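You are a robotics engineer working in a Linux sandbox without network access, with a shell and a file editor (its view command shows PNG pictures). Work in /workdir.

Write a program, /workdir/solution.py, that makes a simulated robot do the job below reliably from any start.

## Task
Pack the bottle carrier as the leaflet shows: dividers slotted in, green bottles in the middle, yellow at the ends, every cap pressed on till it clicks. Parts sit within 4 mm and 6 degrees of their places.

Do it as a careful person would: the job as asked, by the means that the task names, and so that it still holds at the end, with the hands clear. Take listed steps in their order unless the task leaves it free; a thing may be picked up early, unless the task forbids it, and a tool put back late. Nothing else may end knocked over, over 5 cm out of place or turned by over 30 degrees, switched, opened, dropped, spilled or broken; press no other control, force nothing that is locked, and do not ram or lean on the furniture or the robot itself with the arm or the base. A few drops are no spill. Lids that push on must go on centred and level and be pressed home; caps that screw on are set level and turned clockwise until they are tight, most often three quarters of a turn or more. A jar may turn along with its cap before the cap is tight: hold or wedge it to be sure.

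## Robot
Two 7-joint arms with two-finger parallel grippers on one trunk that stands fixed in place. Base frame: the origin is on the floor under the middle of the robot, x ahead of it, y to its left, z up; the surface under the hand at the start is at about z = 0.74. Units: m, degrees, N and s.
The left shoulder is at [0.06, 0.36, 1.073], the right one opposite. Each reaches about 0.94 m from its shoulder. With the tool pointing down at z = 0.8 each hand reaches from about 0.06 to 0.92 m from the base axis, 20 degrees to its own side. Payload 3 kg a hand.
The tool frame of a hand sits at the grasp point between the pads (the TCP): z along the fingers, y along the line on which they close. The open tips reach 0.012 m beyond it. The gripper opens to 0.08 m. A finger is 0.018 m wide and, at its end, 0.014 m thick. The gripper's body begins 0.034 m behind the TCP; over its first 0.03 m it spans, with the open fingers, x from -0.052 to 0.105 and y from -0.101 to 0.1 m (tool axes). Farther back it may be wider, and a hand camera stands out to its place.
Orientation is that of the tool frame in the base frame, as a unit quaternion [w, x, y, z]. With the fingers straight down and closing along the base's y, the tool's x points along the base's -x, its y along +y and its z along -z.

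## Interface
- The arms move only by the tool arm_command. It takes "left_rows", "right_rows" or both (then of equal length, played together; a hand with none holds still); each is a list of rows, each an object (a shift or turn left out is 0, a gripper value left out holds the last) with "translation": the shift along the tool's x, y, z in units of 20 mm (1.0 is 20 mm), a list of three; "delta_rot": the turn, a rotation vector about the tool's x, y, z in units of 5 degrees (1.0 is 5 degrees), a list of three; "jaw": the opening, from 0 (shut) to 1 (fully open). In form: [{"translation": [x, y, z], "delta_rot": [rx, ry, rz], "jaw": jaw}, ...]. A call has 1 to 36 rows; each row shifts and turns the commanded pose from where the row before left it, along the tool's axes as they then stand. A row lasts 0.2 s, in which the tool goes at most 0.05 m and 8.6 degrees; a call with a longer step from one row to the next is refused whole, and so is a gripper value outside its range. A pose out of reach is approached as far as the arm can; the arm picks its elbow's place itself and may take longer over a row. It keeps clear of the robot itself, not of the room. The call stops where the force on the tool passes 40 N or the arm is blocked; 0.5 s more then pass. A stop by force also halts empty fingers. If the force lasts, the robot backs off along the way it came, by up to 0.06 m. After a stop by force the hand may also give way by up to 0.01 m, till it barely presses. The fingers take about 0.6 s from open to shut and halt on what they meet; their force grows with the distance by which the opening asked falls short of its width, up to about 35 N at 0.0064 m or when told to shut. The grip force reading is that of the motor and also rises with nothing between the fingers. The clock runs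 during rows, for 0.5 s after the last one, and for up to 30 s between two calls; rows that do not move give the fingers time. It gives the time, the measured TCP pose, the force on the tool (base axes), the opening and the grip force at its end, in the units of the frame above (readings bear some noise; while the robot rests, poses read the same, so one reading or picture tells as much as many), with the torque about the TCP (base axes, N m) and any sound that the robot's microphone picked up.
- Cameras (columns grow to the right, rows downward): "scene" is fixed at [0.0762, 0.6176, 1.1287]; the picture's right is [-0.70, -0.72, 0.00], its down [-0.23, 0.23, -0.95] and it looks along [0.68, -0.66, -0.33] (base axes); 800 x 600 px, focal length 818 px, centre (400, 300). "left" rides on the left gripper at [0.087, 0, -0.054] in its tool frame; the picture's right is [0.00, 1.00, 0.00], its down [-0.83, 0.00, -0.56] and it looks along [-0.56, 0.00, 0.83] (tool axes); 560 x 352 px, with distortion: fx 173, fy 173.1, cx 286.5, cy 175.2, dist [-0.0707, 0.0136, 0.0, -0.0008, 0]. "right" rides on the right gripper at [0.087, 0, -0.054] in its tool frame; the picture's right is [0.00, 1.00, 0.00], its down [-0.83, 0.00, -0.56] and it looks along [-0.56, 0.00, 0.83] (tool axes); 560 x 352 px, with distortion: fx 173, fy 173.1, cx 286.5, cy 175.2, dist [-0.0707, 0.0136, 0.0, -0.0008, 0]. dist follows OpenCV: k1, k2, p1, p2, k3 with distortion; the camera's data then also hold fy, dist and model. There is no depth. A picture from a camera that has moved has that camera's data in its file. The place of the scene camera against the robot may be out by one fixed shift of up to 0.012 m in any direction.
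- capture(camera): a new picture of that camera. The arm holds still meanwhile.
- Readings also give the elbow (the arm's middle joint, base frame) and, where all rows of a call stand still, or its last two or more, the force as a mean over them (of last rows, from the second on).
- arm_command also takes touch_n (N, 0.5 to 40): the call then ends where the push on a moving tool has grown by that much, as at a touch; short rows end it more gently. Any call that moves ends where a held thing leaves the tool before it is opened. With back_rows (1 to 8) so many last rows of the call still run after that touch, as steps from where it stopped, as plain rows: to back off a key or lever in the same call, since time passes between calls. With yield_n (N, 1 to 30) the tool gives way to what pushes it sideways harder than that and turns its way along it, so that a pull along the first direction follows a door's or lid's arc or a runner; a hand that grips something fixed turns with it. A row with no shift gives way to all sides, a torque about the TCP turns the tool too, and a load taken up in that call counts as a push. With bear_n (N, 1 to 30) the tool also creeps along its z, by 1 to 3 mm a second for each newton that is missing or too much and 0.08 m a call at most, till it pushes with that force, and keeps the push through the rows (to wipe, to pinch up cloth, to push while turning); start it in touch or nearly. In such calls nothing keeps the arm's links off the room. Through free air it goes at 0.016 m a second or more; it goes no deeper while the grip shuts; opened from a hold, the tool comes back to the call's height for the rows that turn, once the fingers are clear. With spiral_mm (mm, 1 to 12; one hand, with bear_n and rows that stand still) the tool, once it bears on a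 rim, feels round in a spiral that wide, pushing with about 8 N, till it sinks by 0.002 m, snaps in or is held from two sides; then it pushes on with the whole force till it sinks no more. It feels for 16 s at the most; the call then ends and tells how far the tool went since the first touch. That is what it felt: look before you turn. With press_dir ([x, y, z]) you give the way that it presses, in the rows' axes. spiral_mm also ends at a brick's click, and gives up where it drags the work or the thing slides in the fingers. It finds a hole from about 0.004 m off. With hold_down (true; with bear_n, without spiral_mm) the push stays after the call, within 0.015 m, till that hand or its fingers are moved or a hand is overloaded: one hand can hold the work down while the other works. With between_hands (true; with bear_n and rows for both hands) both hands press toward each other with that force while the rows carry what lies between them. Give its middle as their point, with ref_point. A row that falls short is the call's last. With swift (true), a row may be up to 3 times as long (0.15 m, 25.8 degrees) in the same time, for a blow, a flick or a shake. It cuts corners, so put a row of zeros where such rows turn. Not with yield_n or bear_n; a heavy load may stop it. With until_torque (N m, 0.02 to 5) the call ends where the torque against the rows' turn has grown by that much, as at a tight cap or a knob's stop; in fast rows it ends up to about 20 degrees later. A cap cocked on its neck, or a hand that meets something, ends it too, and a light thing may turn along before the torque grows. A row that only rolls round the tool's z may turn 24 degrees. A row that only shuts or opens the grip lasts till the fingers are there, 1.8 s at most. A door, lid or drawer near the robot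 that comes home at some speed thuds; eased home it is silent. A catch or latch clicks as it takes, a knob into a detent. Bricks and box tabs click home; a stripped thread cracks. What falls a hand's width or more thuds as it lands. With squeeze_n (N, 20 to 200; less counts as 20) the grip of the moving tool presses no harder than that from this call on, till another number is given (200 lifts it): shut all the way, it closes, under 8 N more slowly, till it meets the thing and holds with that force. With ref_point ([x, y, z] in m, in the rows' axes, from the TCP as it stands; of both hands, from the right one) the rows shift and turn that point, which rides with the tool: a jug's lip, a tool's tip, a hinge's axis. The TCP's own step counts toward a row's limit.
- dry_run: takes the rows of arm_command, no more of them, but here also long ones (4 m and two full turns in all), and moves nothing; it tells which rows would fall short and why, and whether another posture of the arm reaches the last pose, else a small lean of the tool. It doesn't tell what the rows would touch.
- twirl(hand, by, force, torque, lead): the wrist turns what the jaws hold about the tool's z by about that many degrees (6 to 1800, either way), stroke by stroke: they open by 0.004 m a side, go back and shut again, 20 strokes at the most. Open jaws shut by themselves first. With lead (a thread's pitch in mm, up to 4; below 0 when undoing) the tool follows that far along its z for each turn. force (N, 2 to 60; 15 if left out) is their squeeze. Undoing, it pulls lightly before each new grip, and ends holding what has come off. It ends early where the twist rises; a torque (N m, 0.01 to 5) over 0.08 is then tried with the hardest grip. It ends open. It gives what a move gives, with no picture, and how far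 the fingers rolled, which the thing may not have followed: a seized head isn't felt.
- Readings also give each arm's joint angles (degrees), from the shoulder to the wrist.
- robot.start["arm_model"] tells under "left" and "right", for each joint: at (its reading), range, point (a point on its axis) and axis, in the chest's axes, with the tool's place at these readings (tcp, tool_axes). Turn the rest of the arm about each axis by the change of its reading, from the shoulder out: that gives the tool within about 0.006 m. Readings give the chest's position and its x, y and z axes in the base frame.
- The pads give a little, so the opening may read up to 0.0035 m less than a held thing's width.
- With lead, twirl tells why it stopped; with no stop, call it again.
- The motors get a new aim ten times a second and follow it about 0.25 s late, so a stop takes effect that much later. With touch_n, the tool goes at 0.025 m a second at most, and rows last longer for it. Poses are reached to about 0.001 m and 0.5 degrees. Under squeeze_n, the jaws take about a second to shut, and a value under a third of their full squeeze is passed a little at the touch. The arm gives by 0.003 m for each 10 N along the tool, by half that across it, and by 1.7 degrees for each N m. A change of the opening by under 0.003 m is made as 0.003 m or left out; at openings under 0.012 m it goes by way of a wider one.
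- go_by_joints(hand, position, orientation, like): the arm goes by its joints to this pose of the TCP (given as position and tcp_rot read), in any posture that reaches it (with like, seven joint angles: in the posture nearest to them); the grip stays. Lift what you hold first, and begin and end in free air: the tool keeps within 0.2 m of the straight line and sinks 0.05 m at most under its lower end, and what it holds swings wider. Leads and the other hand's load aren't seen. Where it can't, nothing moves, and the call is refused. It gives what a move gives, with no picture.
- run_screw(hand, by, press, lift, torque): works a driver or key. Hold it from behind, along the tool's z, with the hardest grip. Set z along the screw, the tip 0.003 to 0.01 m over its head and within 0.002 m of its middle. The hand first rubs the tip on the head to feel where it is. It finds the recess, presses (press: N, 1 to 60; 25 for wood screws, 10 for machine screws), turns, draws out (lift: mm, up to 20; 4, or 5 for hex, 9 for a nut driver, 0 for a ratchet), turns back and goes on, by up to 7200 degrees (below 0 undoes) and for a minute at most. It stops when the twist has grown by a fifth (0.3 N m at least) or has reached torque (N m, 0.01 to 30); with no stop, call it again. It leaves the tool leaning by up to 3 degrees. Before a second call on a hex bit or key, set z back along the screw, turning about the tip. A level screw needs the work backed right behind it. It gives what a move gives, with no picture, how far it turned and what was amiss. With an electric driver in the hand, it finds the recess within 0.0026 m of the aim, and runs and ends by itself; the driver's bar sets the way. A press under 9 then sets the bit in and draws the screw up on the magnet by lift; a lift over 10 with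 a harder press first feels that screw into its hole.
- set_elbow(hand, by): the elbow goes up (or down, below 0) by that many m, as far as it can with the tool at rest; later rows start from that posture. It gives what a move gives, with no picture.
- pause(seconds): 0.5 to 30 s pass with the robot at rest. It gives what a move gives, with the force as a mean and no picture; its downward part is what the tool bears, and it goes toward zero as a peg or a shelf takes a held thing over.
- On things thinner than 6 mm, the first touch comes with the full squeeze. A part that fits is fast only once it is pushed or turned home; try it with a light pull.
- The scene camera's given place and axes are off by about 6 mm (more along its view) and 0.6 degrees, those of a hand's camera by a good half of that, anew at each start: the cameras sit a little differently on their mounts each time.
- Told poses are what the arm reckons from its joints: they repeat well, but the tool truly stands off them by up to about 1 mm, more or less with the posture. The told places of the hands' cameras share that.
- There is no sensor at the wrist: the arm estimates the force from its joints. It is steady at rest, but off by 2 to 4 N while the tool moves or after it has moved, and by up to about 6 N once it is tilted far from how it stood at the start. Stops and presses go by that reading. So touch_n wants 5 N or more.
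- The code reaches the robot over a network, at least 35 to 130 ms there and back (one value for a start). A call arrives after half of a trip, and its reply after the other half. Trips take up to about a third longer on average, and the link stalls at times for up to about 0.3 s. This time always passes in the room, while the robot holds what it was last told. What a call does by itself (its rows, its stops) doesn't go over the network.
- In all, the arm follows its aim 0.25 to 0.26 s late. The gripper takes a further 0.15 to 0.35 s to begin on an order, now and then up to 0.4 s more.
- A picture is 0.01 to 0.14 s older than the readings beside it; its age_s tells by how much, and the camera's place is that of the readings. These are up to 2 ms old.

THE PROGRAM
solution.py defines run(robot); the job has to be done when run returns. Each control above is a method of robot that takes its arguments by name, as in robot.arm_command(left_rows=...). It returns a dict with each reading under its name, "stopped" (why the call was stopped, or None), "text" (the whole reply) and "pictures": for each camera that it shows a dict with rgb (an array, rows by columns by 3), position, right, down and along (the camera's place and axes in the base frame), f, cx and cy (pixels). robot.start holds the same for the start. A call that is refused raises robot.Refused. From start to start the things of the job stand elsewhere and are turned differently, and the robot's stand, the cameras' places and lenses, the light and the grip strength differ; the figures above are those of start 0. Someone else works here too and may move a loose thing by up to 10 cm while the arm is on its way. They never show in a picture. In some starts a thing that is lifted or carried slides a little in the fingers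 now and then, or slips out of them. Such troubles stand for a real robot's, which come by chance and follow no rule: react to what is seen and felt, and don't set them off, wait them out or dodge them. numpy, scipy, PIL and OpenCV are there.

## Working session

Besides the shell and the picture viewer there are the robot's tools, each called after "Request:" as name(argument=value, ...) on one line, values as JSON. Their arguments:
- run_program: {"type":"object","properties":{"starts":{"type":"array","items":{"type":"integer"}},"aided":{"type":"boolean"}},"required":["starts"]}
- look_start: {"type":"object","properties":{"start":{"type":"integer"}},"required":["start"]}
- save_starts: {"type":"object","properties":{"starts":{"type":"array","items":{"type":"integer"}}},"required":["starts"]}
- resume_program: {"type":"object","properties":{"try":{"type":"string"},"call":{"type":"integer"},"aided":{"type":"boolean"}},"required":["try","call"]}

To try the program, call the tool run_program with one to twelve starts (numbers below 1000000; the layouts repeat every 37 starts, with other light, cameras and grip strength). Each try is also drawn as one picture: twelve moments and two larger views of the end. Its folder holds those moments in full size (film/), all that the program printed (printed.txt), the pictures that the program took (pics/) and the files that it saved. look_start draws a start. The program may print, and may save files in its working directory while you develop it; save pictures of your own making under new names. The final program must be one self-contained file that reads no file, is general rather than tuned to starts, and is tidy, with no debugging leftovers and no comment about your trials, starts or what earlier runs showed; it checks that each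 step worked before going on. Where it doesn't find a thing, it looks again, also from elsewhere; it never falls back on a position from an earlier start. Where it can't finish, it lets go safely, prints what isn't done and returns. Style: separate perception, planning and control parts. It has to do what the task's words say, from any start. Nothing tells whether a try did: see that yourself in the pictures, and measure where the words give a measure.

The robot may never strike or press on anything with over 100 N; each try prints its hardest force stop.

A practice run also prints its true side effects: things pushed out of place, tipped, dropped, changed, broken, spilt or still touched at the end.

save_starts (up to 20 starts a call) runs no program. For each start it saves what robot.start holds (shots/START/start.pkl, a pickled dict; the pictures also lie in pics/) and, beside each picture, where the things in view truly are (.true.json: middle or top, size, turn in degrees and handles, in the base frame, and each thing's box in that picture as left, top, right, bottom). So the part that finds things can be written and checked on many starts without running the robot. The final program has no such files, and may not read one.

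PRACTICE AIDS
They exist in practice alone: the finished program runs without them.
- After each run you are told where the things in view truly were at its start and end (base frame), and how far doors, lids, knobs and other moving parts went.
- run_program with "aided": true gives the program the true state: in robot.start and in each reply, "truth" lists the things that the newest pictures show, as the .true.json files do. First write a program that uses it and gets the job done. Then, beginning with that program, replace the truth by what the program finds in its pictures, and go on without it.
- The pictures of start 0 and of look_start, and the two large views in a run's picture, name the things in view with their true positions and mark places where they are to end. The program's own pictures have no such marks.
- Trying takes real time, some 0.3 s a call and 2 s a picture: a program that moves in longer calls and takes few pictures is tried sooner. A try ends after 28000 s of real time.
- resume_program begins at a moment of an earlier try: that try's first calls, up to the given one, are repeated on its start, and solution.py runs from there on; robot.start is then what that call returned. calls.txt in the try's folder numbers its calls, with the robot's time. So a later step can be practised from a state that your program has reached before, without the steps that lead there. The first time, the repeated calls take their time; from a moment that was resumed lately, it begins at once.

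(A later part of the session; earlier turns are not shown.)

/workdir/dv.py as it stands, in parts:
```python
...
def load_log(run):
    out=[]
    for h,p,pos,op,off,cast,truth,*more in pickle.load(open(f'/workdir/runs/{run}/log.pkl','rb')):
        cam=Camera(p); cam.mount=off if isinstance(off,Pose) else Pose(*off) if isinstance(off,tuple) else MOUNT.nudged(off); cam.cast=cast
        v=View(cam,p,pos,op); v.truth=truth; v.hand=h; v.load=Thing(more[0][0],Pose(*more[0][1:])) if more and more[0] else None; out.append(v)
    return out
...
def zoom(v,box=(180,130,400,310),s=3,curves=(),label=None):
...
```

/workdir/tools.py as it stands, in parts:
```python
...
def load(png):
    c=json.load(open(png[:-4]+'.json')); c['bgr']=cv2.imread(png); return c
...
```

Request:
run_program(starts=[1,2,4,6,8,9,10,11,12,13,14,15], aided=true)

```text
start 1: the program ran to its end; ended at 853 s after 437 calls; force stops 0; side effects: none; picture: runs/020_start1/film.png
truly, at the start (base frame, m): long divider middle [0.846, -0.032, 0.773], turned -91.0 degrees; short divider middle [0.744, -0.029, 0.773], turned -91.0 degrees; short divider middle [0.778, -0.03, 0.773], turned -91.0 degrees; short divider middle [0.812, -0.031, 0.773], turned -91.0 degrees; refill bottle middle [0.68, 0.212, 0.809], turned 120.0 degrees; refill bottle middle [0.753, 0.11, 0.809], turned -54.0 degrees; refill bottle middle [0.679, 0.328, 0.809], turned 11.0 degrees; refill bottle middle [0.781, 0.319, 0.809], turned 74.0 degrees; refill bottle middle [0.651, -0.185, 0.809], turned 105.0 degrees; refill bottle middle [0.731, -0.179, 0.809], turned 149.0 degrees; refill bottle middle [0.67, -0.324, 0.809], turned -171.0 degrees; refill bottle middle [0.837, -0.188, 0.809], turned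 -104.0 degrees; bottle cap middle [0.418, 0.046, 0.751], turned -67.0 degrees; bottle cap middle [0.527, 0.166, 0.751], turned -153.0 degrees; bottle cap middle [0.541, 0.26, 0.751], turned 128.0 degrees; bottle cap middle [0.416, 0.316, 0.751], turned 46.0 degrees
truly, at the end (base frame, m): long divider middle [0.624, -0.001, 0.772], turned -90.0 degrees; short divider middle [0.623, -0.054, 0.772], turned -1.0 degrees; short divider middle [0.624, 0.051, 0.772], turned -1.0 degrees; short divider middle [0.624, -0.001, 0.772], turned 179.0 degrees; refill bottle middle [0.598, 0.025, 0.813], turned 104.0 degrees; refill bottle middle [0.651, 0.077, 0.813], turned -38.0 degrees; refill bottle middle [0.597, 0.079, 0.813], turned -18.0 degrees; refill bottle middle [0.65, 0.024, 0.813], turned 74.0 degrees; refill bottle middle [0.649, -0.08, 0.813], turned 119.0 degrees; refill bottle middle [0.65, -0.027, 0.813], turned 179.0 degrees; refill bottle middle [0.6, -0.028, 0.813], turned -172.0 degrees; refill bottle middle [0.598, -0.081, 0.813], turned -75.0 degrees; bottle cap middle [0.624, 0.051, 0.811], turned 111.0 degrees; bottle cap middle [0.598, 0.025, 0.877], turned -139.0 degrees; bottle cap middle [0.597, 0.079, 0.877], turned 143.0 degrees; bottle cap middle [0.651, 0.077, 0.877], turned 48.0 degrees
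no click
calls 437 looks 91

start 2: the program ran to its end; ended at 138 s after 73 calls; force stops 0; side effects: none; picture: runs/020_start2/film.png
truly, at the start (base frame, m): long divider middle [0.833, -0.024, 0.773], turned -89.0 degrees; short divider middle [0.731, -0.025, 0.773], turned -89.0 degrees; short divider middle [0.765, -0.025, 0.773], turned -89.0 degrees; short divider middle [0.799, -0.024, 0.773], turned -89.0 degrees; refill bottle middle [0.706, 0.13, 0.809], turned -91.0 degrees; refill bottle middle [0.807, 0.139, 0.809], turned -151.0 degrees; refill bottle middle [0.669, 0.237, 0.809], turned 44.0 degrees; refill bottle middle [0.823, 0.228, 0.809], turned 47.0 degrees; refill bottle middle [0.615, -0.226, 0.809], turned 85.0 degrees; refill bottle middle [0.747, -0.244, 0.809], turned 147.0 degrees; refill bottle middle [0.606, -0.351, 0.809], turned -146.0 degrees; refill bottle middle [0.706, -0.401, 0.809], turned -142.0 degrees; bottle cap middle [0.492, -0.005, 0.751], turned -139.0 degrees; bottle cap middle [0.576, 0.122, 0.751], turned -55.0 degrees; bottle cap middle [0.64, 0.148, 0.751], turned 96.0 degrees; bottle cap middle [0.452, 0.148, 0.751], turned -167.0 degrees
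truly, at the end (base frame, m): long divider middle [0.775, -0.025, 0.773], turned -91.0 degrees; short divider middle [0.673, -0.024, 0.773], turned -91.0 degrees; short divider middle [0.707, -0.024, 0.773], turned -91.0 degrees; short divider middle [0.741, -0.025, 0.773], turned -91.0 degrees; refill bottle middle [0.706, 0.13, 0.809], turned -91.0 degrees; refill bottle middle [0.807, 0.139, 0.809], turned -151.0 degrees; refill bottle middle [0.669, 0.237, 0.809], turned 44.0 degrees; refill bottle middle [0.823, 0.228, 0.809], turned 47.0 degrees; refill bottle middle [0.615, -0.226, 0.809], turned 85.0 degrees; refill bottle middle [0.747, -0.244, 0.809], turned 147.0 degrees; refill bottle middle [0.606, -0.351, 0.809], turned -146.0 degrees; refill bottle middle [0.706, -0.401, 0.809], turned -142.0 degrees; bottle cap middle [0.492, -0.005, 0.751], turned -139.0 degrees; bottle cap middle [0.576, 0.122, 0.751], turned -55.0 degrees; bottle cap middle [0.64, 0.148, 0.751], turned 96.0 degrees; bottle cap middle [0.452, 0.148, 0.751], turned -167.0 degrees
!! call 54 look 19 in take: the long divider slipped out of the right hand
Looking again: the long divider slipped out of the right hand.
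Traceback (most recent call last):
  File "solution.py", line 1685, in run
    try: Job(robot).work()
         ~~~~~~~~~~~~~~~^^
  File "solution.py", line 1581, in work
    while self.step():
          ~~~~~~~~~^^
  File "solution.py", line 1571, in step
    self.divider_step(seat)
    ~~~~~~~~~~~~~~~~~^^^^^^
  File "solution.py", line 1552, in divider_step
    self.transfer([divider for divider in scene.racked if divider.kind == seat.kind][-1:], [seat])
    ~~~~~~~~~~~~~^^^^^^^^^^^^^^^^^^^^^^^^^^^^^^^^^^^^^^^^^^^^^^^^^^^^^^^^^^^^^^^^^^^^^^^^^^^^^^^^^
  File "solution.py", line 1530, in transfer
    return self.clear_away(things)
           ~~~~~~~~~~~~~~~^^^^^^^^
  File "solution.py", line 1673, in g
    try: return f(self,*a,**k)
                ~^^^^^^^^^^^^^
  File "solution.py", line 1429, in clear_away
    plan = plan_clearing(scene, things)
  File "solution.py", line 1013, in plan_clearing
    pick, thing = min(picks, key=lambda pair: pair[0].cost)
                  ~~~^^^^^^^^^^^^^^^^^^^^^^^^^^^^^^^^^^^^^^
ValueError: min() iterable argument is empty

calls 73 looks 28

start 4: the program ran to its end; ended at 856 s after 451 calls; force stops 0; side effects: none; picture: runs/020_start4/film.png
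truly, at the start (base frame, m): long divider middle [0.841, 0.002, 0.773], turned -66.0 degrees; short divider middle [0.748, -0.039, 0.773], turned -66.0 degrees; short divider middle [0.779, -0.025, 0.773], turned -66.0 degrees; short divider middle [0.81, -0.012, 0.773], turned -66.0 degrees; refill bottle middle [0.609, 0.191, 0.809], turned 99.0 degrees; refill bottle middle [0.707, 0.178, 0.809], turned -19.0 degrees; refill bottle middle [0.656, 0.322, 0.809], turned -20.0 degrees; refill bottle middle [0.823, 0.221, 0.809], turned 54.0 degrees; refill bottle middle [0.634, -0.161, 0.809], turned 93.0 degrees; refill bottle middle [0.723, -0.172, 0.809], turned 150.0 degrees; refill bottle middle [0.667, -0.296, 0.809], turned -143.0 degrees; refill bottle middle [0.843, -0.273, 0.809], turned -135.0 degrees; bottle cap middle [0.467, 0.072, 0.751], turned -153.0 degrees; bottle cap middle [0.546, 0.223, 0.751], turned 64.0 degrees; bottle cap middle [0.491, 0.256, 0.751], turned 112.0 degrees; bottle cap middle [0.552, 0.352, 0.751], turned -20.0 degrees
truly, at the end (base frame, m): long divider middle [0.522, -0.109, 0.772], turned -125.0 degrees; short divider middle [0.492, -0.151, 0.772], turned -35.0 degrees; short divider middle [0.553, -0.067, 0.772], turned -36.0 degrees; short divider middle [0.523, -0.109, 0.772], turned 145.0 degrees; refill bottle middle [0.558, -0.102, 0.813], turned 33.0 degrees; refill bottle middle [0.589, -0.061, 0.813], turned -54.0 degrees; refill bottle middle [0.545, -0.031, 0.813], turned -56.0 degrees; refill bottle middle [0.517, -0.071, 0.813], turned -11.0 degrees; refill bottle middle [0.458, -0.157, 0.813], turned 87.0 degrees; refill bottle middle [0.487, -0.117, 0.813], turned 115.0 degrees; refill bottle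 middle [0.531, -0.145, 0.813], turned -176.0 degrees; refill bottle middle [0.404, -0.297, 0.763], turned -171.0 degrees; bottle cap middle [0.558, -0.102, 0.877], turned -159.0 degrees; bottle cap middle [0.589, -0.061, 0.877], turned 44.0 degrees; bottle cap middle [0.517, -0.071, 0.877], turned 91.0 degrees; bottle cap middle [0.545, -0.031, 0.877], turned -141.0 degrees
!! call 349 look 76 in take: the cap is not where it was
Looking again: the cap is not where it was.
!! call 397 look 90 in clear_away: what is in the way cannot be gripped
Looking again: what is in the way cannot be gripped.
!! call 414 look 98 in clear_away: what is in the way cannot be gripped
Looking again: what is in the way cannot be gripped.
!! call 432 look 106 in clear_away: what is in the way cannot be gripped
Looking again: what is in the way cannot be gripped.
!! call 450 look 114 in clear_away: what is in the way cannot be gripped
Looking again: what is in the way cannot be gripped.
calls 451 looks 115

start 6: the program ran to its end; ended at 773 s after 383 calls; force stops 0; side effects: none; picture: runs/020_start6/film.png
truly, at the start (base frame, m): long divider middle [0.835, 0.01, 0.773], turned -89.0 degrees; short divider middle [0.733, 0.008, 0.773], turned -89.0 degrees; short divider middle [0.767, 0.008, 0.773], turned -89.0 degrees; short divider middle [0.801, 0.009, 0.773], turned -89.0 degrees; refill bottle middle [0.753, 0.11, 0.809], turned -86.0 degrees; refill bottle middle [0.703, 0.185, 0.809], turned 125.0 degrees; refill bottle middle [0.692, 0.31, 0.809], turned 37.0 degrees; refill bottle middle [0.788, 0.314, 0.809], turned 4.0 degrees; refill bottle middle [0.659, -0.203, 0.809], turned 126.0 degrees; refill bottle middle [0.836, -0.18,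 0.809], turned 111.0 degrees; refill bottle middle [0.758, -0.187, 0.809], turned 175.0 degrees; refill bottle middle [0.782, -0.318, 0.809], turned -114.0 degrees; bottle cap middle [0.492, 0.132, 0.751], turned -151.0 degrees; bottle cap middle [0.564, 0.243, 0.751], turned 39.0 degrees; bottle cap middle [0.565, 0.149, 0.751], turned -171.0 degrees; bottle cap middle [0.476, 0.28, 0.751], turned 123.0 degrees
truly, at the end (base frame, m): long divider middle [0.625, -0.018, 0.772], turned -91.0 degrees; short divider middle [0.625, -0.07, 0.772], turned 179.0 degrees; short divider middle [0.626, 0.034, 0.772], turned 179.0 degrees; short divider middle [0.626, -0.018, 0.772], turned 179.0 degrees; refill bottle middle [0.653, 0.008, 0.813], turned -71.0 degrees; refill bottle middle [0.599, 0.063, 0.813], turned 125.0 degrees; refill bottle middle [0.654, 0.061, 0.813], turned 36.0 degrees; refill bottle middle [0.601, 0.01, 0.813], turned -42.0 degrees; refill bottle middle [0.652, -0.095, 0.813], turned 125.0 degrees; refill bottle middle [0.599, -0.045, 0.813], turned 141.0 degrees; refill bottle middle [0.651, -0.045, 0.813], turned -156.0 degrees; refill bottle middle [0.598, -0.097, 0.813], turned -115.0 degrees; bottle cap middle [0.601, 0.01, 0.877], turned -136.0 degrees; bottle cap middle [0.599, 0.063, 0.877], turned 53.0 degrees; bottle cap middle [0.653, 0.008, 0.877], turned -142.0 degrees; bottle cap middle [0.654, 0.061, 0.877], turned 137.0 degrees
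calls 383 looks 80

start 8: the program ran to its end; ended at 866 s after 425 calls; force stops 0; side effects: none; picture: runs/020_start8/film.png
truly, at the start (base frame, m): long divider middle [0.853, -0.049, 0.773], turned -77.0 degrees; short divider middle [0.753, -0.072, 0.773], turned -77.0 degrees; short divider middle [0.786, -0.065, 0.773], turned -77.0 degrees; short divider middle [0.819, -0.057, 0.773], turned -77.0 degrees; refill bottle middle [0.757, 0.106, 0.809], turned -63.0 degrees; refill bottle middle [0.783, 0.188, 0.809], turned -40.0 degrees; refill bottle middle [0.614, 0.316, 0.809], turned 22.0 degrees; refill bottle middle [0.751, 0.336, 0.809], turned 14.0 degrees; refill bottle middle [0.666, -0.176, 0.809], turned 75.0 degrees; refill bottle middle [0.765, -0.203, 0.809], turned 4.0 degrees; refill bottle middle [0.647, -0.315, 0.809], turned -160.0 degrees; refill bottle middle [0.812, -0.312, 0.809], turned -125.0 degrees; bottle cap middle [0.539, 0.004, 0.751], turned -170.0 degrees; bottle cap middle [0.526, 0.129, 0.751], turned 23.0 degrees; bottle cap middle [0.561, 0.239, 0.751], turned -118.0 degrees; bottle cap middle [0.382, 0.321, 0.751], turned -167.0 degrees
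truly, at the end (base frame, m): long divider middle [0.661, 0.019, 0.772], turned -89.0 degrees; short divider middle [0.662, -0.033, 0.772], turned -179.0 degrees; short divider middle [0.661, 0.072, 0.772], turned 1.0 degrees; short divider middle [0.661, 0.02, 0.772], turned -179.0 degrees; refill bottle middle [0.636, 0.047, 0.813], turned -45.0 degrees; refill bottle middle [0.635, 0.098, 0.813], turned -25.0 degrees; refill bottle middle [0.685, 0.098, 0.813], turned -21.0 degrees; refill bottle middle [0.688, 0.045, 0.813], turned -14.0 degrees; refill bottle middle [0.636, -0.059, 0.813], turned 106.0 degrees; refill bottle middle [0.635, -0.008, 0.813], turned 5.0 degrees; refill bottle middle [0.687, -0.008, 0.813], turned -159.0 degrees; refill bottle middle [0.688, -0.057, 0.813], turned -125.0 degrees; bottle cap middle [0.636, 0.047, 0.877], turned 147.0 degrees; bottle cap middle [0.688, 0.045, 0.877], turned 9.0 degrees; bottle cap middle [0.685, 0.098, 0.877], turned -102.0 degrees; bottle cap middle [0.635, 0.098, 0.877], turned -166.0 degrees
calls 425 looks 87

start 9: the program ran to its end; ended at 458 s after 225 calls; force stops 0; side effects: bc bottle3 is still touched; picture: runs/020_start9/film.png
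truly, at the start (base frame, m): long divider middle [0.833, 0.049, 0.773], turned -91.0 degrees; short divider middle [0.731, 0.051, 0.773], turned -91.0 degrees; short divider middle [0.765, 0.051, 0.773], turned -91.0 degrees; short divider middle [0.799, 0.05, 0.773], turned -91.0 degrees; refill bottle middle [0.665, 0.198, 0.809], turned -98.0 degrees; refill bottle middle [0.764, 0.191, 0.809], turned -10.0 degrees; refill bottle middle [0.677, 0.287, 0.809], turned -158.0 degrees; refill bottle middle [0.874, 0.266, 0.809], turned 72.0 degrees; refill bottle middle [0.687, -0.213, 0.809], turned 104.0 degrees; refill bottle middle [0.826, -0.166, 0.809], turned 136.0 degrees; refill bottle middle [0.657, -0.284, 0.809], turned -172.0 degrees; refill bottle middle [0.763, -0.289, 0.809], turned -121.0 degrees; bottle cap middle [0.492, 0.086, 0.751], turned -2.0 degrees; bottle cap middle [0.52, 0.156, 0.751], turned 63.0 degrees; bottle cap middle [0.46, 0.224, 0.751], turned -57.0 degrees; bottle cap middle [0.655, 0.368, 0.751], turned -38.0 degrees
truly, at the end (base frame, m): long divider middle [0.644, -0.001, 0.772], turned -90.0 degrees; short divider middle [0.643, -0.052, 0.772], turned -1.0 degrees; short divider middle [0.645, 0.052, 0.772], turned 0.0 degrees; short divider middle [0.644, 0.0, 0.772], turned 0.0 degrees; refill bottle middle [0.618, 0.025, 0.813], turned -130.0 degrees; refill bottle middle [0.764, 0.191, 0.809], turned -10.0 degrees; refill bottle middle [0.677, 0.287, 0.809], turned -158.0 degrees; refill bottle middle [0.444, 0.42, 1.084], turned -105.0 degrees; refill bottle middle [0.687, -0.213, 0.809], turned 104.0 degrees; refill bottle middle [0.617, -0.026, 0.813], turned 166.0 degrees; refill bottle middle [0.669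, -0.025, 0.813], turned -127.0 degrees; refill bottle middle [0.763, -0.289, 0.809], turned -121.0 degrees; bottle cap middle [0.492, 0.086, 0.751], turned -2.0 degrees; bottle cap middle [0.52, 0.156, 0.751], turned 63.0 degrees; bottle cap middle [0.46, 0.224, 0.751], turned -57.0 degrees; bottle cap middle [0.655, 0.368, 0.751], turned -38.0 degrees
!! call 48 look 21 in survey: not found: green bottle
Looking again: not found: green bottle.
!! call 221 look 60 in insert: the left arm was stopped: out of reach
Looking again: the left arm was stopped: out of reach.
!! call 222 look 60 in insert: the left arm was stopped: out of reach
Looking again: the left arm was stopped: out of reach.
!! call 223 look 60 in insert: the left arm was stopped: out of reach
Looking again: the left arm was stopped: out of reach.
!! call 224 look 60 in insert: the left arm was stopped: out of reach
Looking again: the left arm was stopped: out of reach.
calls 225 looks 61

start 10: the program ran to its end; ended at 865 s after 429 calls; force stops 0; side effects: none; picture: runs/020_start10/film.png
truly, at the start (base frame, m): long divider middle [0.833, 0.003, 0.773], turned -88.0 degrees; short divider middle [0.731, -0.001, 0.773], turned -88.0 degrees; short divider middle [0.765, 0.0, 0.773], turned -88.0 degrees; short divider middle [0.799, 0.002, 0.773], turned -88.0 degrees; refill bottle middle [0.611, 0.173, 0.809], turned -68.0 degrees; refill bottle middle [0.724, 0.204, 0.809], turned -62.0 degrees; refill bottle middle [0.584, 0.311, 0.809], turned -18.0 degrees; refill bottle middle [0.804, 0.317, 0.809], turned 40.0 degrees; refill bottle middle [0.657, -0.194, 0.809], turned 73.0 degrees; refill bottle middle [0.751, -0.103, 0.809], turned 150.0 degrees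; refill bottle middle [0.742, -0.204, 0.809], turned -165.0 degrees; refill bottle middle [0.771, -0.289, 0.809], turned -114.0 degrees; bottle cap middle [0.521, 0.042, 0.751], turned -71.0 degrees; bottle cap middle [0.481, 0.227, 0.751], turned 53.0 degrees; bottle cap middle [0.523, 0.291, 0.751], turned 8.0 degrees; bottle cap middle [0.4, 0.292, 0.751], turned 141.0 degrees
truly, at the end (base frame, m): long divider middle [0.643, 0.0, 0.772], turned -89.0 degrees; short divider middle [0.643, -0.053, 0.772], turned 1.0 degrees; short divider middle [0.642, 0.052, 0.772], turned 1.0 degrees; short divider middle [0.643, 0.0, 0.772], turned 1.0 degrees; refill bottle middle [0.668, 0.027, 0.813], turned -98.0 degrees; refill bottle middle [0.668, 0.08, 0.813], turned -62.0 degrees; refill bottle middle [0.616, 0.079, 0.813], turned -18.0 degrees; refill bottle middle [0.617, 0.026, 0.813], turned 41.0 degrees; refill bottle middle [0.618, -0.08, 0.813], turned 74.0 degrees; refill bottle middle [0.668, -0.026, 0.813], turned 141.0 degrees; refill bottle middle [0.617, -0.029, 0.813], turned -165.0 degrees; refill bottle middle [0.67, -0.078, 0.813], turned -114.0 degrees; bottle cap middle [0.617, 0.026, 0.877], turned -115.0 degrees; bottle cap middle [0.668, 0.08, 0.877], turned 70.0 degrees; bottle cap middle [0.668, 0.027, 0.877], turned 23.0 degrees; bottle cap middle [0.616, 0.079, 0.877], turned 157.0 degrees
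!! call 185 look 45 in take: the green bottle slipped out of the right hand
Looking again: the green bottle slipped out of the right hand.
calls 429 looks 94

start 11: the program ran to its end; ended at 807 s after 419 calls; force stops 0; side effects: none; picture: runs/020_start11/film.png
truly, at the start (base frame, m): long divider middle [0.839, 0.095, 0.773], turned -89.0 degrees; short divider middle [0.737, 0.093, 0.773], turned -89.0 degrees; short divider middle [0.771, 0.094, 0.773], turned -89.0 degrees; short divider middle [0.805, 0.094, 0.773], turned -89.0 degrees; refill bottle middle [0.667, 0.305, 0.809], turned -107.0 degrees; refill bottle middle [0.817, 0.302, 0.809], turned -43.0 degrees; refill bottle middle [0.643, 0.398, 0.809], turned 8.0 degrees; refill bottle middle [0.776, 0.431, 0.809], turned 53.0 degrees; refill bottle middle [0.784, -0.001, 0.809], turned 104.0 degrees; refill bottle middle [0.681, -0.1, 0.809], turned 165.0 degrees; refill bottle middle [0.683, -0.208, 0.809], turned -177.0 degrees; refill bottle middle [0.819, -0.184, 0.809], turned -114.0 degrees; bottle cap middle [0.474, 0.151, 0.751], turned -113.0 degrees; bottle cap middle [0.414, 0.174, 0.751], turned 119.0 degrees; bottle cap middle [0.562, 0.267, 0.751], turned -131.0 degrees; bottle cap middle [0.537, 0.428, 0.751], turned -179.0 degrees
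truly, at the end (base frame, m): long divider middle [0.623, 0.1, 0.772], turned -90.0 degrees; short divider middle [0.622, 0.049, 0.772], turned 0.0 degrees; short divider middle [0.623, 0.153, 0.772], turned 0.0 degrees; short divider middle [0.622, 0.101, 0.772], turned 0.0 degrees; refill bottle middle [0.597, 0.128, 0.813], turned -137.0 degrees; refill bottle middle [0.647, 0.179, 0.813], turned -44.0 degrees; refill bottle middle [0.595, 0.179, 0.813], turned -14.0 degrees; refill bottle middle [0.647, 0.128, 0.813], turned 52.0 degrees; refill bottle middle [0.596, 0.023, 0.813], turned -115.0 degrees; refill bottle middle [0.597, 0.074, 0.813], turned 134.0 degrees; refill bottle middle [0.647, 0.073, 0.813], turned -162.0 degrees; refill bottle middle [0.649, 0.023, 0.813], turned -39.0 degrees; bottle cap middle [0.597, 0.128, 0.877], turned -144.0 degrees; bottle cap middle [0.595, 0.179, 0.877], turned 149.0 degrees; bottle cap middle [0.597, 0.074, 0.877], turned -100.0 degrees; bottle cap middle [0.647, 0.179, 0.877], turned 76.0 degrees
!! call 175 look 42 in take: the green bottle slipped out of the right hand
Looking again: the green bottle slipped out of the right hand.
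calls 419 looks 92

start 12: the program ran to its end; ended at 831 s after 420 calls; force stops 0; side effects: none; picture: runs/020_start12/film.png
truly, at the start (base frame, m): long divider middle [0.844, 0.029, 0.773], turned -92.0 degrees; short divider middle [0.742, 0.032, 0.773], turned -92.0 degrees; short divider middle [0.776, 0.031, 0.773], turned -92.0 degrees; short divider middle [0.81, 0.03, 0.773], turned -92.0 degrees; refill bottle middle [0.675, 0.173, 0.809], turned -116.0 degrees; refill bottle middle [0.777, 0.152, 0.809], turned -52.0 degrees; refill bottle middle [0.682, 0.316, 0.809], turned 0.0 degrees; refill bottle middle [0.821, 0.239, 0.809], turned 56.0 degrees; refill bottle middle [0.766, -0.104, 0.809], turned 95.0 degrees; refill bottle middle [0.831, -0.186, 0.809], turned 175.0 degrees; refill bottle middle [0.683, -0.258, 0.809], turned 171.0 degrees; refill bottle middle [0.784, -0.272, 0.809], turned -112.0 degrees; bottle cap middle [0.563, 0.177, 0.751], turned 62.0 degrees; bottle cap middle [0.435, 0.212, 0.751], turned -140.0 degrees; bottle cap middle [0.611, 0.264, 0.751], turned 58.0 degrees; bottle cap middle [0.528, 0.295, 0.751], turned -17.0 degrees
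truly, at the end (base frame, m): long divider middle [0.64, -0.001, 0.772], turned -91.0 degrees; short divider middle [0.64, -0.053, 0.772], turned 0.0 degrees; short divider middle [0.641, 0.052, 0.772], turned 179.0 degrees; short divider middle [0.641, -0.001, 0.772], turned -1.0 degrees; refill bottle middle [0.615, 0.026, 0.813], turned -117.0 degrees; refill bottle middle [0.616, 0.077, 0.813], turned -49.0 degrees; refill bottle middle [0.666, 0.077, 0.813], turned 0.0 degrees; refill bottle middle [0.666, 0.026, 0.813], turned 27.0 degrees; refill bottle middle [0.614, -0.079, 0.813], turned 79.0 degrees; refill bottle middle [0.613, -0.026, 0.813], turned -155.0 degrees; refill bottle middle [0.665, -0.027, 0.813], turned -163.0 degrees; refill bottle middle [0.665, -0.08, 0.813], turned -100.0 degrees; bottle cap middle [0.616, 0.077, 0.877], turned 77.0 degrees; bottle cap middle [0.435, 0.212, 0.751], turned -140.0 degrees; bottle cap middle [0.736, 0.382, 0.754], turned -164.0 degrees; bottle cap middle [0.528, 0.295, 0.751], turned -17.0 degrees
!! call 215 look 50 in take: the yellow bottle slipped out of the right hand
Looking again: the yellow bottle slipped out of the right hand.
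!! call 350 look 81 in take: the cap slipped out of the left hand
Looking again: the cap slipped out of the left hand.
!! call 372 look 91 in take: the cap is not where it was
Looking again: the cap is not where it was.
!! call 395 look 101 in take: the cap is not where it was
Looking again: the cap is not where it was.
!! call 418 look 111 in take: the cap is not where it was
Looking again: the cap is not where it was.
calls 420 looks 112

start 13: the program ran to its end; ended at 563 s after 269 calls; force stops 0; side effects: bc bottle1 is still touched; picture: runs/020_start13/film.png
truly, at the start (base frame, m): long divider middle [0.855, -0.093, 0.773], turned -91.0 degrees; short divider middle [0.753, -0.091, 0.773], turned -91.0 degrees; short divider middle [0.787, -0.091, 0.773], turned -91.0 degrees; short divider middle [0.821, -0.092, 0.773], turned -91.0 degrees; refill bottle middle [0.761, 0.064, 0.809], turned -80.0 degrees; refill bottle middle [0.844, 0.104, 0.809], turned -48.0 degrees; refill bottle middle [0.641, 0.12, 0.809], turned 38.0 degrees; refill bottle middle [0.755, 0.278, 0.809], turned 57.0 degrees; refill bottle middle [0.655, -0.257, 0.809], turned 103.0 degrees; refill bottle middle [0.794, -0.214, 0.809], turned 111.0 degrees; refill bottle middle [0.677, -0.369, 0.809], turned -152.0 degrees; refill bottle middle [0.839, -0.337, 0.809], turned -130.0 degrees; bottle cap middle [0.475, 0.083, 0.751], turned -134.0 degrees; bottle cap middle [0.545, 0.068, 0.751], turned -162.0 degrees; bottle cap middle [0.47, 0.207, 0.751], turned -131.0 degrees; bottle cap middle [0.569, 0.333, 0.751], turned -94.0 degrees
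truly, at the end (base frame, m): long divider middle [0.66, -0.05, 0.772], turned -90.0 degrees; short divider middle [0.661, -0.102, 0.772], turned -180.0 degrees; short divider middle [0.66, -0.05, 0.772], turned -180.0 degrees; refill bottle middle [0.635, -0.024, 0.813], turned -50.0 degrees; refill bottle middle [0.439, 0.419, 1.085], turned 135.0 degrees; refill bottle middle [0.688, 0.028, 0.813], turned 10.0 degrees; refill bottle middle [0.686, -0.025, 0.813], turned 28.0 degrees; refill bottle middle [0.686, -0.128, 0.813], turned 102.0 degrees; refill bottle middle [0.685, -0.076, 0.813], turned 96.0 degrees; refill bottle middle [0.633, -0.077, 0.813], turned -137.0 degrees; refill bottle middle [0.633, -0.13, 0.813], turned -85.0 degrees; bottle cap middle [0.475, 0.083, 0.751], turned -134.0 degrees; bottle cap middle [0.545, 0.068, 0.751], turned -162.0 degrees; bottle cap middle [0.47, 0.207, 0.751], turned -131.0 degrees; bottle cap middle [0.569, 0.333, 0.751], turned -94.0 degrees; bottle cap middle [0.464, -0.252, 0.751], turned 51.0 degrees
!! call 264 look 58 in insert: the left arm was stopped: out of reach
Looking again: the left arm was stopped: out of reach.
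!! call 265 look 58 in insert: the left arm was stopped: out of reach
Looking again: the left arm was stopped: out of reach.
!! call 266 look 58 in insert: the left arm was stopped: out of reach
Looking again: the left arm was stopped: out of reach.
!! call 267 look 58 in insert: the left arm was stopped: out of reach
Looking again: the left arm was stopped: out of reach.
!! call 268 look 58 in insert: the left arm was stopped: out of reach
Looking again: the left arm was stopped: out of reach.
calls 269 looks 59

start 14: the program ran to its end; ended at 796 s after 388 calls; force stops 0; side effects: none; picture: runs/020_start14/film.png
truly, at the start (base frame, m): long divider middle [0.843, -0.029, 0.773], turned -103.0 degrees; short divider middle [0.743, -0.006, 0.773], turned -103.0 degrees; short divider middle [0.776, -0.014, 0.773], turned -103.0 degrees; short divider middle [0.81, -0.022, 0.773], turned -103.0 degrees; refill bottle middle [0.668, 0.144, 0.809], turned -78.0 degrees; refill bottle middle [0.826, 0.126, 0.809], turned -70.0 degrees; refill bottle middle [0.653, 0.242, 0.809], turned 13.0 degrees; refill bottle middle [0.728, 0.253, 0.809], turned 71.0 degrees; refill bottle middle [0.665, -0.208, 0.809], turned 82.0 degrees; refill bottle middle [0.762, -0.244, 0.809], turned 161.0 degrees; refill bottle middle [0.688, -0.33, 0.809], turned -178.0 degrees; refill bottle middle [0.806, -0.345, 0.809], turned -120.0 degrees; bottle cap middle [0.46, 0.084, 0.751], turned -76.0 degrees; bottle cap middle [0.517, 0.008, 0.751], turned 6.0 degrees; bottle cap middle [0.541, 0.216, 0.751], turned 98.0 degrees; bottle cap middle [0.634, 0.355, 0.751], turned 134.0 degrees
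truly, at the end (base frame, m): long divider middle [0.623, -0.031, 0.772], turned -89.0 degrees; short divider middle [0.625, -0.083, 0.772], turned -180.0 degrees; short divider middle [0.623, 0.022, 0.772], turned -179.0 degrees; short divider middle [0.623, -0.031, 0.772], turned -179.0 degrees; refill bottle middle [0.648, -0.002, 0.813], turned -92.0 degrees; refill bottle middle [0.595, 0.048, 0.813], turned -98.0 degrees; refill bottle middle [0.648, 0.047, 0.813], turned 0.0 degrees; refill bottle middle [0.596, -0.006, 0.813], turned 87.0 degrees; refill bottle middle [0.597, -0.108, 0.813], turned 99.0 degrees; refill bottle middle [0.65, -0.057, 0.813], turned 148.0 degrees; refill bottle middle [0.599, -0.059, 0.813], turned -147.0 degrees; refill bottle middle [0.649, -0.108, 0.813], turned -119.0 degrees; bottle cap middle [0.648, -0.002, 0.877], turned -75.0 degrees; bottle cap middle [0.596, -0.006, 0.877], turned -128.0 degrees; bottle cap middle [0.595, 0.048, 0.877], turned 114.0 degrees; bottle cap middle [0.648, 0.047, 0.877], turned 135.0 degrees
calls 388 looks 81

start 15: the program ran to its end; ended at 909 s after 462 calls; force stops 0; side effects: none; picture: runs/020_start15/film.png
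truly, at the start (base frame, m): long divider middle [0.846, -0.052, 0.773], turned -89.0 degrees; short divider middle [0.744, -0.054, 0.773], turned -89.0 degrees; short divider middle [0.778, -0.053, 0.773], turned -89.0 degrees; short divider middle [0.812, -0.053, 0.773], turned -89.0 degrees; refill bottle middle [0.566, 0.099, 0.809], turned -82.0 degrees; refill bottle middle [0.749, 0.062, 0.809], turned -151.0 degrees; refill bottle middle [0.652, 0.141, 0.809], turned 39.0 degrees; refill bottle middle [0.792, 0.189, 0.809], turned 64.0 degrees; refill bottle middle [0.633, -0.305, 0.809], turned 103.0 degrees; refill bottle middle [0.815, -0.31, 0.809], turned 171.0 degrees; refill bottle middle [0.666, -0.404, 0.809], turned 163.0 degrees; refill bottle middle [0.71, -0.287, 0.809], turned -123.0 degrees; bottle cap middle [0.641, 0.074, 0.751], turned 21.0 degrees; bottle cap middle [0.515, 0.019, 0.751], turned 132.0 degrees; bottle cap middle [0.395, 0.094, 0.751], turned -35.0 degrees; bottle cap middle [0.551, 0.335, 0.751], turned -81.0 degrees
truly, at the end (base frame, m): long divider middle [0.625, -0.1, 0.772], turned -90.0 degrees; short divider middle [0.625, -0.152, 0.772], turned -180.0 degrees; refill bottle middle [0.65, -0.075, 0.813], turned -83.0 degrees; refill bottle middle [0.599, -0.021, 0.813], turned -120.0 degrees; refill bottle middle [0.652, -0.024, 0.813], turned 12.0 degrees; refill bottle middle [0.598, -0.074, 0.813], turned 78.0 degrees; refill bottle middle [0.598, -0.177, 0.813], turned 119.0 degrees; refill bottle middle [0.652, -0.127, 0.813], turned 172.0 degrees; refill bottle middle [0.599, -0.127, 0.813], turned -167.0 degrees; refill bottle middle [0.652, -0.176, 0.813], turned -123.0 degrees; bottle cap middle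 [0.65, -0.075, 0.877], turned 66.0 degrees; bottle cap middle [0.598, -0.074, 0.877], turned -168.0 degrees; bottle cap middle [0.652, -0.024, 0.877], turned 9.0 degrees; bottle cap middle [0.599, -0.021, 0.877], turned -81.0 degrees; bottle cap middle [0.652, -0.176, 0.877], turned -169.0 degrees; bottle cap middle [0.652, -0.127, 0.877], turned 178.0 degrees
!! call 159 look 40 in take: the green bottle slipped out of the left hand
Looking again: the green bottle slipped out of the left hand.
!! call 436 look 96 in put_cap_on: the neck of a bottle is not seen
Looking again: the neck of a bottle is not seen.
calls 462 looks 106
```

```bash
cd /workdir && echo "=== 1"; n=$(grep -n "moved \[12\]" runs/020_start1/log.txt | head -1 | cut -d: -f1); awk '/^take/{b=""} {b=b"\n"$0} /moved \[12\]/{print prev; print b; exit} /^put_cap_on/{} {if(/^take/){prev=keep; keep=""} keep=keep"\n"$0}' runs/020_start1/log.txt | cut -c1-210 | head -40; echo "=== 4"; grep -n -E "^(insert|slide|park|take|!!|put_cap|survey|clear)|moved|heard: [^s]|thud|None|False" runs/020_start4/log.txt | sed -n '30,75p' | cut -c1-190
```

```text
=== 1
=== 4
156:      moved [4] refill bottle [647.  27. 975.]->[647.  26. 813.] tilt 0 yaw 70.0
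159:insert [call 195] right seat:green[-26. -26.]
165:take [call 202] opt(0.0,-1,yaw 45,lean 0) green[ 666.6 -295.7]
167:      moved [9] refill bottle [598. -27. 974.]->[596. -28. 813.] tilt 0 yaw 152.0
170:insert [call 207] right seat:green[ 26. -26.]
176:take [call 214] opt(0.3,1,yaw -15,lean 8) green[823.2 221.7]
178:      moved [10] refill bottle [648. -24. 974.]->[647. -25. 813.] tilt 0 yaw -142.0
181:insert [call 220] left seat:green[-26.  26.]
187:take [call 227] opt(0.0,1,yaw -60,lean 0) yellow[706.9 178.1]
189:      moved [7] refill bottle [594.  26. 974.]->[596.  26. 813.] tilt 0 yaw 26.0
192:insert [call 232] left seat:yellow[26. 78.]
198:take [call 239] opt(0.0,-1,yaw 60,lean 0) yellow[ 634.4 -161.6]
200:      moved [5] refill bottle [646.  79. 974.]->[646.  79. 813.] tilt 0 yaw -17.0
203:insert [call 245] right seat:yellow[-26. -78.]
209:take [call 252] opt(0.0,1,yaw -45,lean 0) yellow[656. 323.]
211:      moved [8] refill bottle [597. -78. 976.]->[597. -77. 813.] tilt 0 yaw 125.0
214:insert [call 258] left seat:yellow[-26.  78.]
216:    carrier_in sup 1.00 n 7 weak 1.00 v [-0.  -0.8 -0. ] None
223:take [call 270] opt(0.5,-1,yaw 15,lean 8) yellow[ 843.  -272.1]
225:      moved [6] refill bottle [ 663.  140. 1013.]->[593.  77. 813.] tilt 0 yaw -20.0
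228:insert [call 276] right seat:yellow[ 26. -78.]
234:take [call 283] opt(0.0,-1,yaw 45,lean 0) cap[ 540.  -366.5]
236:      moved [11] refill bottle [650. -77. 974.]->[649. -78. 813.] tilt 0 yaw -104.0
241:put_cap_on [call 290] right seat:cap[-26. -78.]
250:take [call 300] opt(0.0,1,yaw -60,lean 0) cap[545.5 222.8]
256:put_cap_on [call 308] left seat:cap[26. 78.]
265:take [call 318] opt(0.0,1,yaw -45,lean 0) cap[550.9 351.6]
267:      moved [13] bottle cap [644.  79. 919.]->[647.  78. 877.] tilt 0 yaw 81.0
272:put_cap_on [call 325] left seat:cap[-26.  78.]
281:take [call 332] opt(0.0,-1,yaw 60,lean 0) cap[ 477.8 -257.8]
283:      moved [15] bottle cap [594.  78. 919.]->[593.  76. 877.] tilt 0 yaw -105.0
288:put_cap_on [call 340] right seat:cap[ 26. -78.]
297:take [call 347] opt(0.0,-1,yaw 60,lean 0) cap[ 496.  -192.9]
299:      moved [0] long divider [622.   0. 772.]->[ 526. -104.  772.] tilt 2 yaw -124.0
300:      moved [1] short divider [623. -52. 772.]->[ 498. -147.  772.] tilt 0 yaw -34.0
301:      moved [2] short divider [621.  52. 772.]->[555. -61. 772.] tilt 0 yaw -34.0
302:      moved [3] short divider [622.   0. 772.]->[ 526. -105.  772.] tilt 0 yaw 146.0
303:      moved [4] refill bottle [647.  26. 813.]->[562. -98. 813.] tilt 0 yaw 35.0
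304:      moved [5] refill bottle [647.  78. 813.]->[592. -55. 813.] tilt 0 yaw -52.0
305:      moved [6] refill bottle [593.  76. 813.]->[546. -25. 813.] tilt 0 yaw -55.0
306:      moved [7] refill bottle [596.  26. 813.]->[520. -68. 813.] tilt 0 yaw -10.0
307:      moved [8] refill bottle [598. -77. 813.]->[ 462. -153.  813.] tilt 0 yaw 89.0
308:      moved [9] refill bottle [597. -28. 813.]->[ 490. -113.  813.] tilt 0 yaw 117.0
309:      moved [10] refill bottle [648. -25. 813.]->[ 535. -140.  813.] tilt 0 yaw -175.0
310:      moved [11] refill bottle [649. -78. 813.]->[ 495. -185.  859.] tilt 6 yaw -90.0
311:      moved [13] bottle cap [647.  78. 877.]->[592. -55. 877.] tilt 0 yaw 45.0
```

View /workdir/runs/020_start4/film.png

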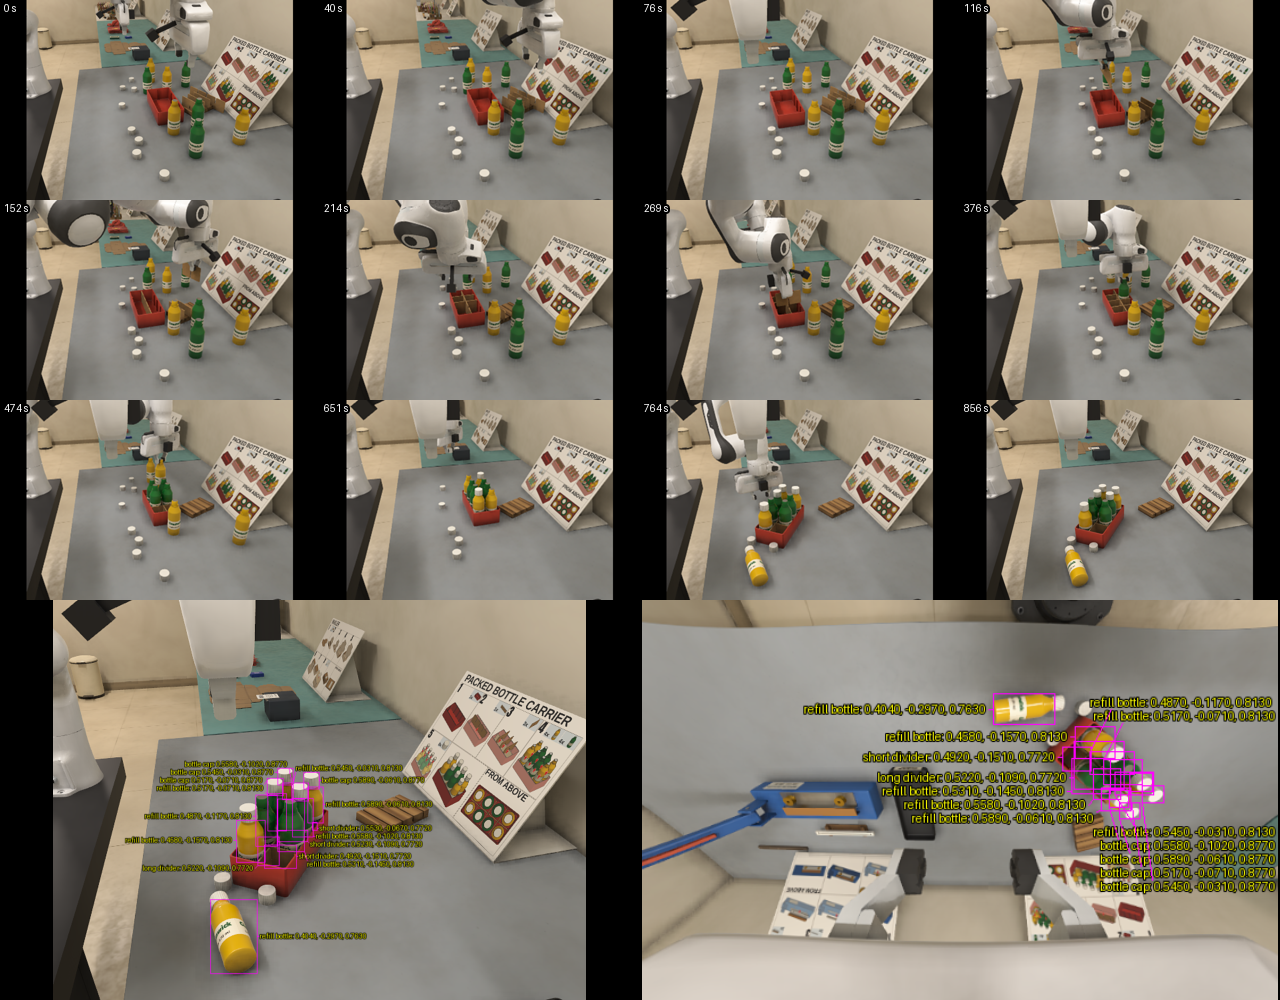

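```bash
cd /workdir && sed -n '288,298p;311,318p' runs/020_start4/log.txt | cut -c1-250; ls runs/020_start4; sed -n '343,351p' runs/020_start4/calls.txt | cut -c1-250; echo; echo == 1; grep -n -B14 -A3 "no click" runs/020_start1/log.txt | head; grep -n -E "push (7|30).0 left (-|[2-9]|1[0-9])" runs/020_start1/log.txt | tail -5
```

```text
put_cap_on [call 340] right seat:cap[ 26. -78.]
  look 75 call 342 right [651.3 -76.2 925.1] yaw 47
    carrier_in sup 0.94 n 32 weak 0.92 v [-1.2 -1.6  0. ] [621.6  -0.3] 1.8
    measure_held cap sup 0.83 n 39 weak 0.60 v [ 1.9 -0.1 -0.3  0.9] change(tool) [-1.9 -0.1  0.3] turn [-0.   0.9 -0. ] 
    locate_neck sup 0.76 n 13 weak 0.76 v [-3.2 -3.3] true-est [ 0.9  1.2 -0.5] dyaw -14.0
    call 344 t=690.0 right {'touch_n': 7.0} at [647.5 -80.3 883.5] F [-0.1 -1.4  0.9] w 0.0288 ["stopped in row 7 (right hand): touch 
    push 7.0 left 1.3 side [0.6 0.2]
    call 345 t=693.1 right {'touch_n': 30.0} at [649.7 -79.  878.9] F [ 0.  -1.5  3.6] w 0.0284 ['heard: snap', "stopped in row 12 (right hand): touch snap
    push 30.0 left -3.3 side [2.8 1.5]
take [call 347] opt(0.0,-1,yaw 60,lean 0) cap[ 496.  -192.9]
  look 76 call 349 right [ 495.7 -193.1  922.9] yaw 60
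      moved [13] bottle cap [647.  78. 877.]->[592. -55. 877.] tilt 0 yaw 45.0
      moved [15] bottle cap [593.  76. 877.]->[546. -25. 877.] tilt 0 yaw -140.0
    locate cap False sup 0.28 n 5 weak 0.28 v [-2.1 12.6] 
!! call 349 look 76 in take: the cap is not where it was
survey [call 349]
  look 77 call 352 left [ 680.4   30.4 1020.3] yaw 0
      moved [0] long divider [ 526. -104.  772.]->[ 523. -110.  772.] tilt 0 yaw -125.0
      moved [1] short divider [ 498. -147.  772.]->[ 493. -152.  772.] tilt 0 yaw -35.0
calls.txt
film
film.png
log.pkl
log.txt
pics
printed.txt
solution.py
343 688.0 s arm_command
344 690.0 s arm_command
345 693.1 s arm_command
346 694.2 s arm_command
347 695.8 s arm_command
348 698.2 s arm_command
349 698.3 s capture
350 700.9 s arm_command
351 705.0 s arm_command

== 1
332:    push 30.0 left -0.0 side [1.5 0.8]
345:    push 7.0 left 16.3 side [0.1 0.6]
366:    push 7.0 left 15.2 side [ 0.1 -0.6]
372:    push 7.0 left 5.5 side [ 0.1 -0.5]
374:    push 30.0 left -2.8 side [1.  0.2]
```

```bash
cd /workdir && sed -n '352,382p' runs/020_start1/log.txt | cut -c1-230; python - <<'E'
from dv import *
V=load_log('020_start4'); W=load_log('020_start1')
print([ (i,v.opening) for i,v in enumerate(V) if 73<=i<=77])
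ims=[zoom(V[75],label='4:75'),zoom(V[76],label='4:76')]
n=[i for i,v in enumerate(W) if v.load and v.load.kind=='cap'][-3:]
ims+=[zoom(W[i],label=f'1:{i}') for i in n[-2:]]
cv2.imwrite('tmp/a.png',np.vstack([np.hstack(ims[:2]),np.hstack(ims[2:])]))
E
```

```text
    call 409 t=805.1 right {'touch_n': 30.0} at [598.8 -28.7 883. ] F [-0.8  1.5  2.7] w 0.0275 ['heard: snap', "stopped in row 10 (right hand): touch snap
    push 30.0 left 0.6 side [1.  0.6]
take [call 411] opt(0.0,1,yaw -90,lean 0) cap[418.4  44.9]
  look 87 call 414 left [419.2  45.2 924.1] yaw -90
    locate cap True sup 1.00 n 18 weak 1.00 v [-0.6  1.6] true-est [ 0.2 -0.5  0. ] dyaw 23.0
  look 88 call 416 left [418.9  46.1 804. ] yaw -90
    locate cap True sup 1.00 n 18 weak 1.00 v [0.1 0. ] true-est [ 0.1 -0.5  0. ] dyaw 23.0
    grip cap w 0.0289 at [418.5  46.4 756.1] F 43.1
put_cap_on [call 419] left seat:cap[26. 26.]
  look 89 call 421 left [651.2  23.7 924.6] yaw -46 held[12] true-believed [-1.1  0.  -0.5] tilt 0 (0.1)
    carrier_in sup 0.95 n 37 weak 0.92 v [-0.6  0.7  0.2] [623.3  -0.9] -0.7
    measure_held cap sup 0.53 n 25 weak 0.00 v [-3.7  0.3 -1.5  1.1] change(tool) [-4.9  0.2  1.8] turn [ 0.  -0.9 -0. ] true-est [-2.6  2.5  2.3] dyaw -66.8
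    locate_neck sup 1.00 n 17 weak 1.00 v [-0.6  1. ] true-est [ 0.3  0.  -0.5] dyaw -17.0
    call 426 t=835.7 left {'touch_n': 7.0} at [646.5  27.5 899.2] F [-1.   0.  -0.9] w 0.0289 ["stopped in row 4 (left hand): touch 
    push 7.0 left 15.2 side [ 0.1 -0.6]
  look 90 call 429 left [646.9  28.3 924.5] yaw -46 held[12] true-believed [ 3.6  0.3 -2.4] tilt 1 (0.1)
    carrier_in sup 1.00 n 39 weak 1.00 v [-0.1  0.1  0. ] [623.1  -0.9] -0.7
    measure_held cap sup 0.70 n 33 weak 0.54 v [-0.7 -0.7 -1.4  1.2] change(tool) [-0.6 -0.7  9.6] turn [ 0.  21.2 -0. ] true-est [-4.9  6.5 12.8] dyaw -67.4
    locate_neck sup 1.00 n 17 weak 1.00 v [-0.8  1.3] true-est [ 0.5 -0.3 -0.5] dyaw -17.0
    call 433 t=843.7 left {'touch_n': 7.0} at [638.9  36.4 894.9] F [-0.7  1.1 -1.6] w 0.0287 ["stopped in row 6 (left hand): touch 
    push 7.0 left 5.5 side [ 0.1 -0.5]
    call 434 t=846.9 left {'touch_n': 30.0} at [639.8  37.1 886.6] F [-1.6  0.2  1. ] w 0.0287 ["stopped in row 13 (left hand): touch 
    push 30.0 left -2.8 side [1.  0.2]
calls 437 looks 91
[(73, 0.0468), (74, 0.0468), (75, 0.0288), (76, 0.0472), (77, 0.0376)]
```

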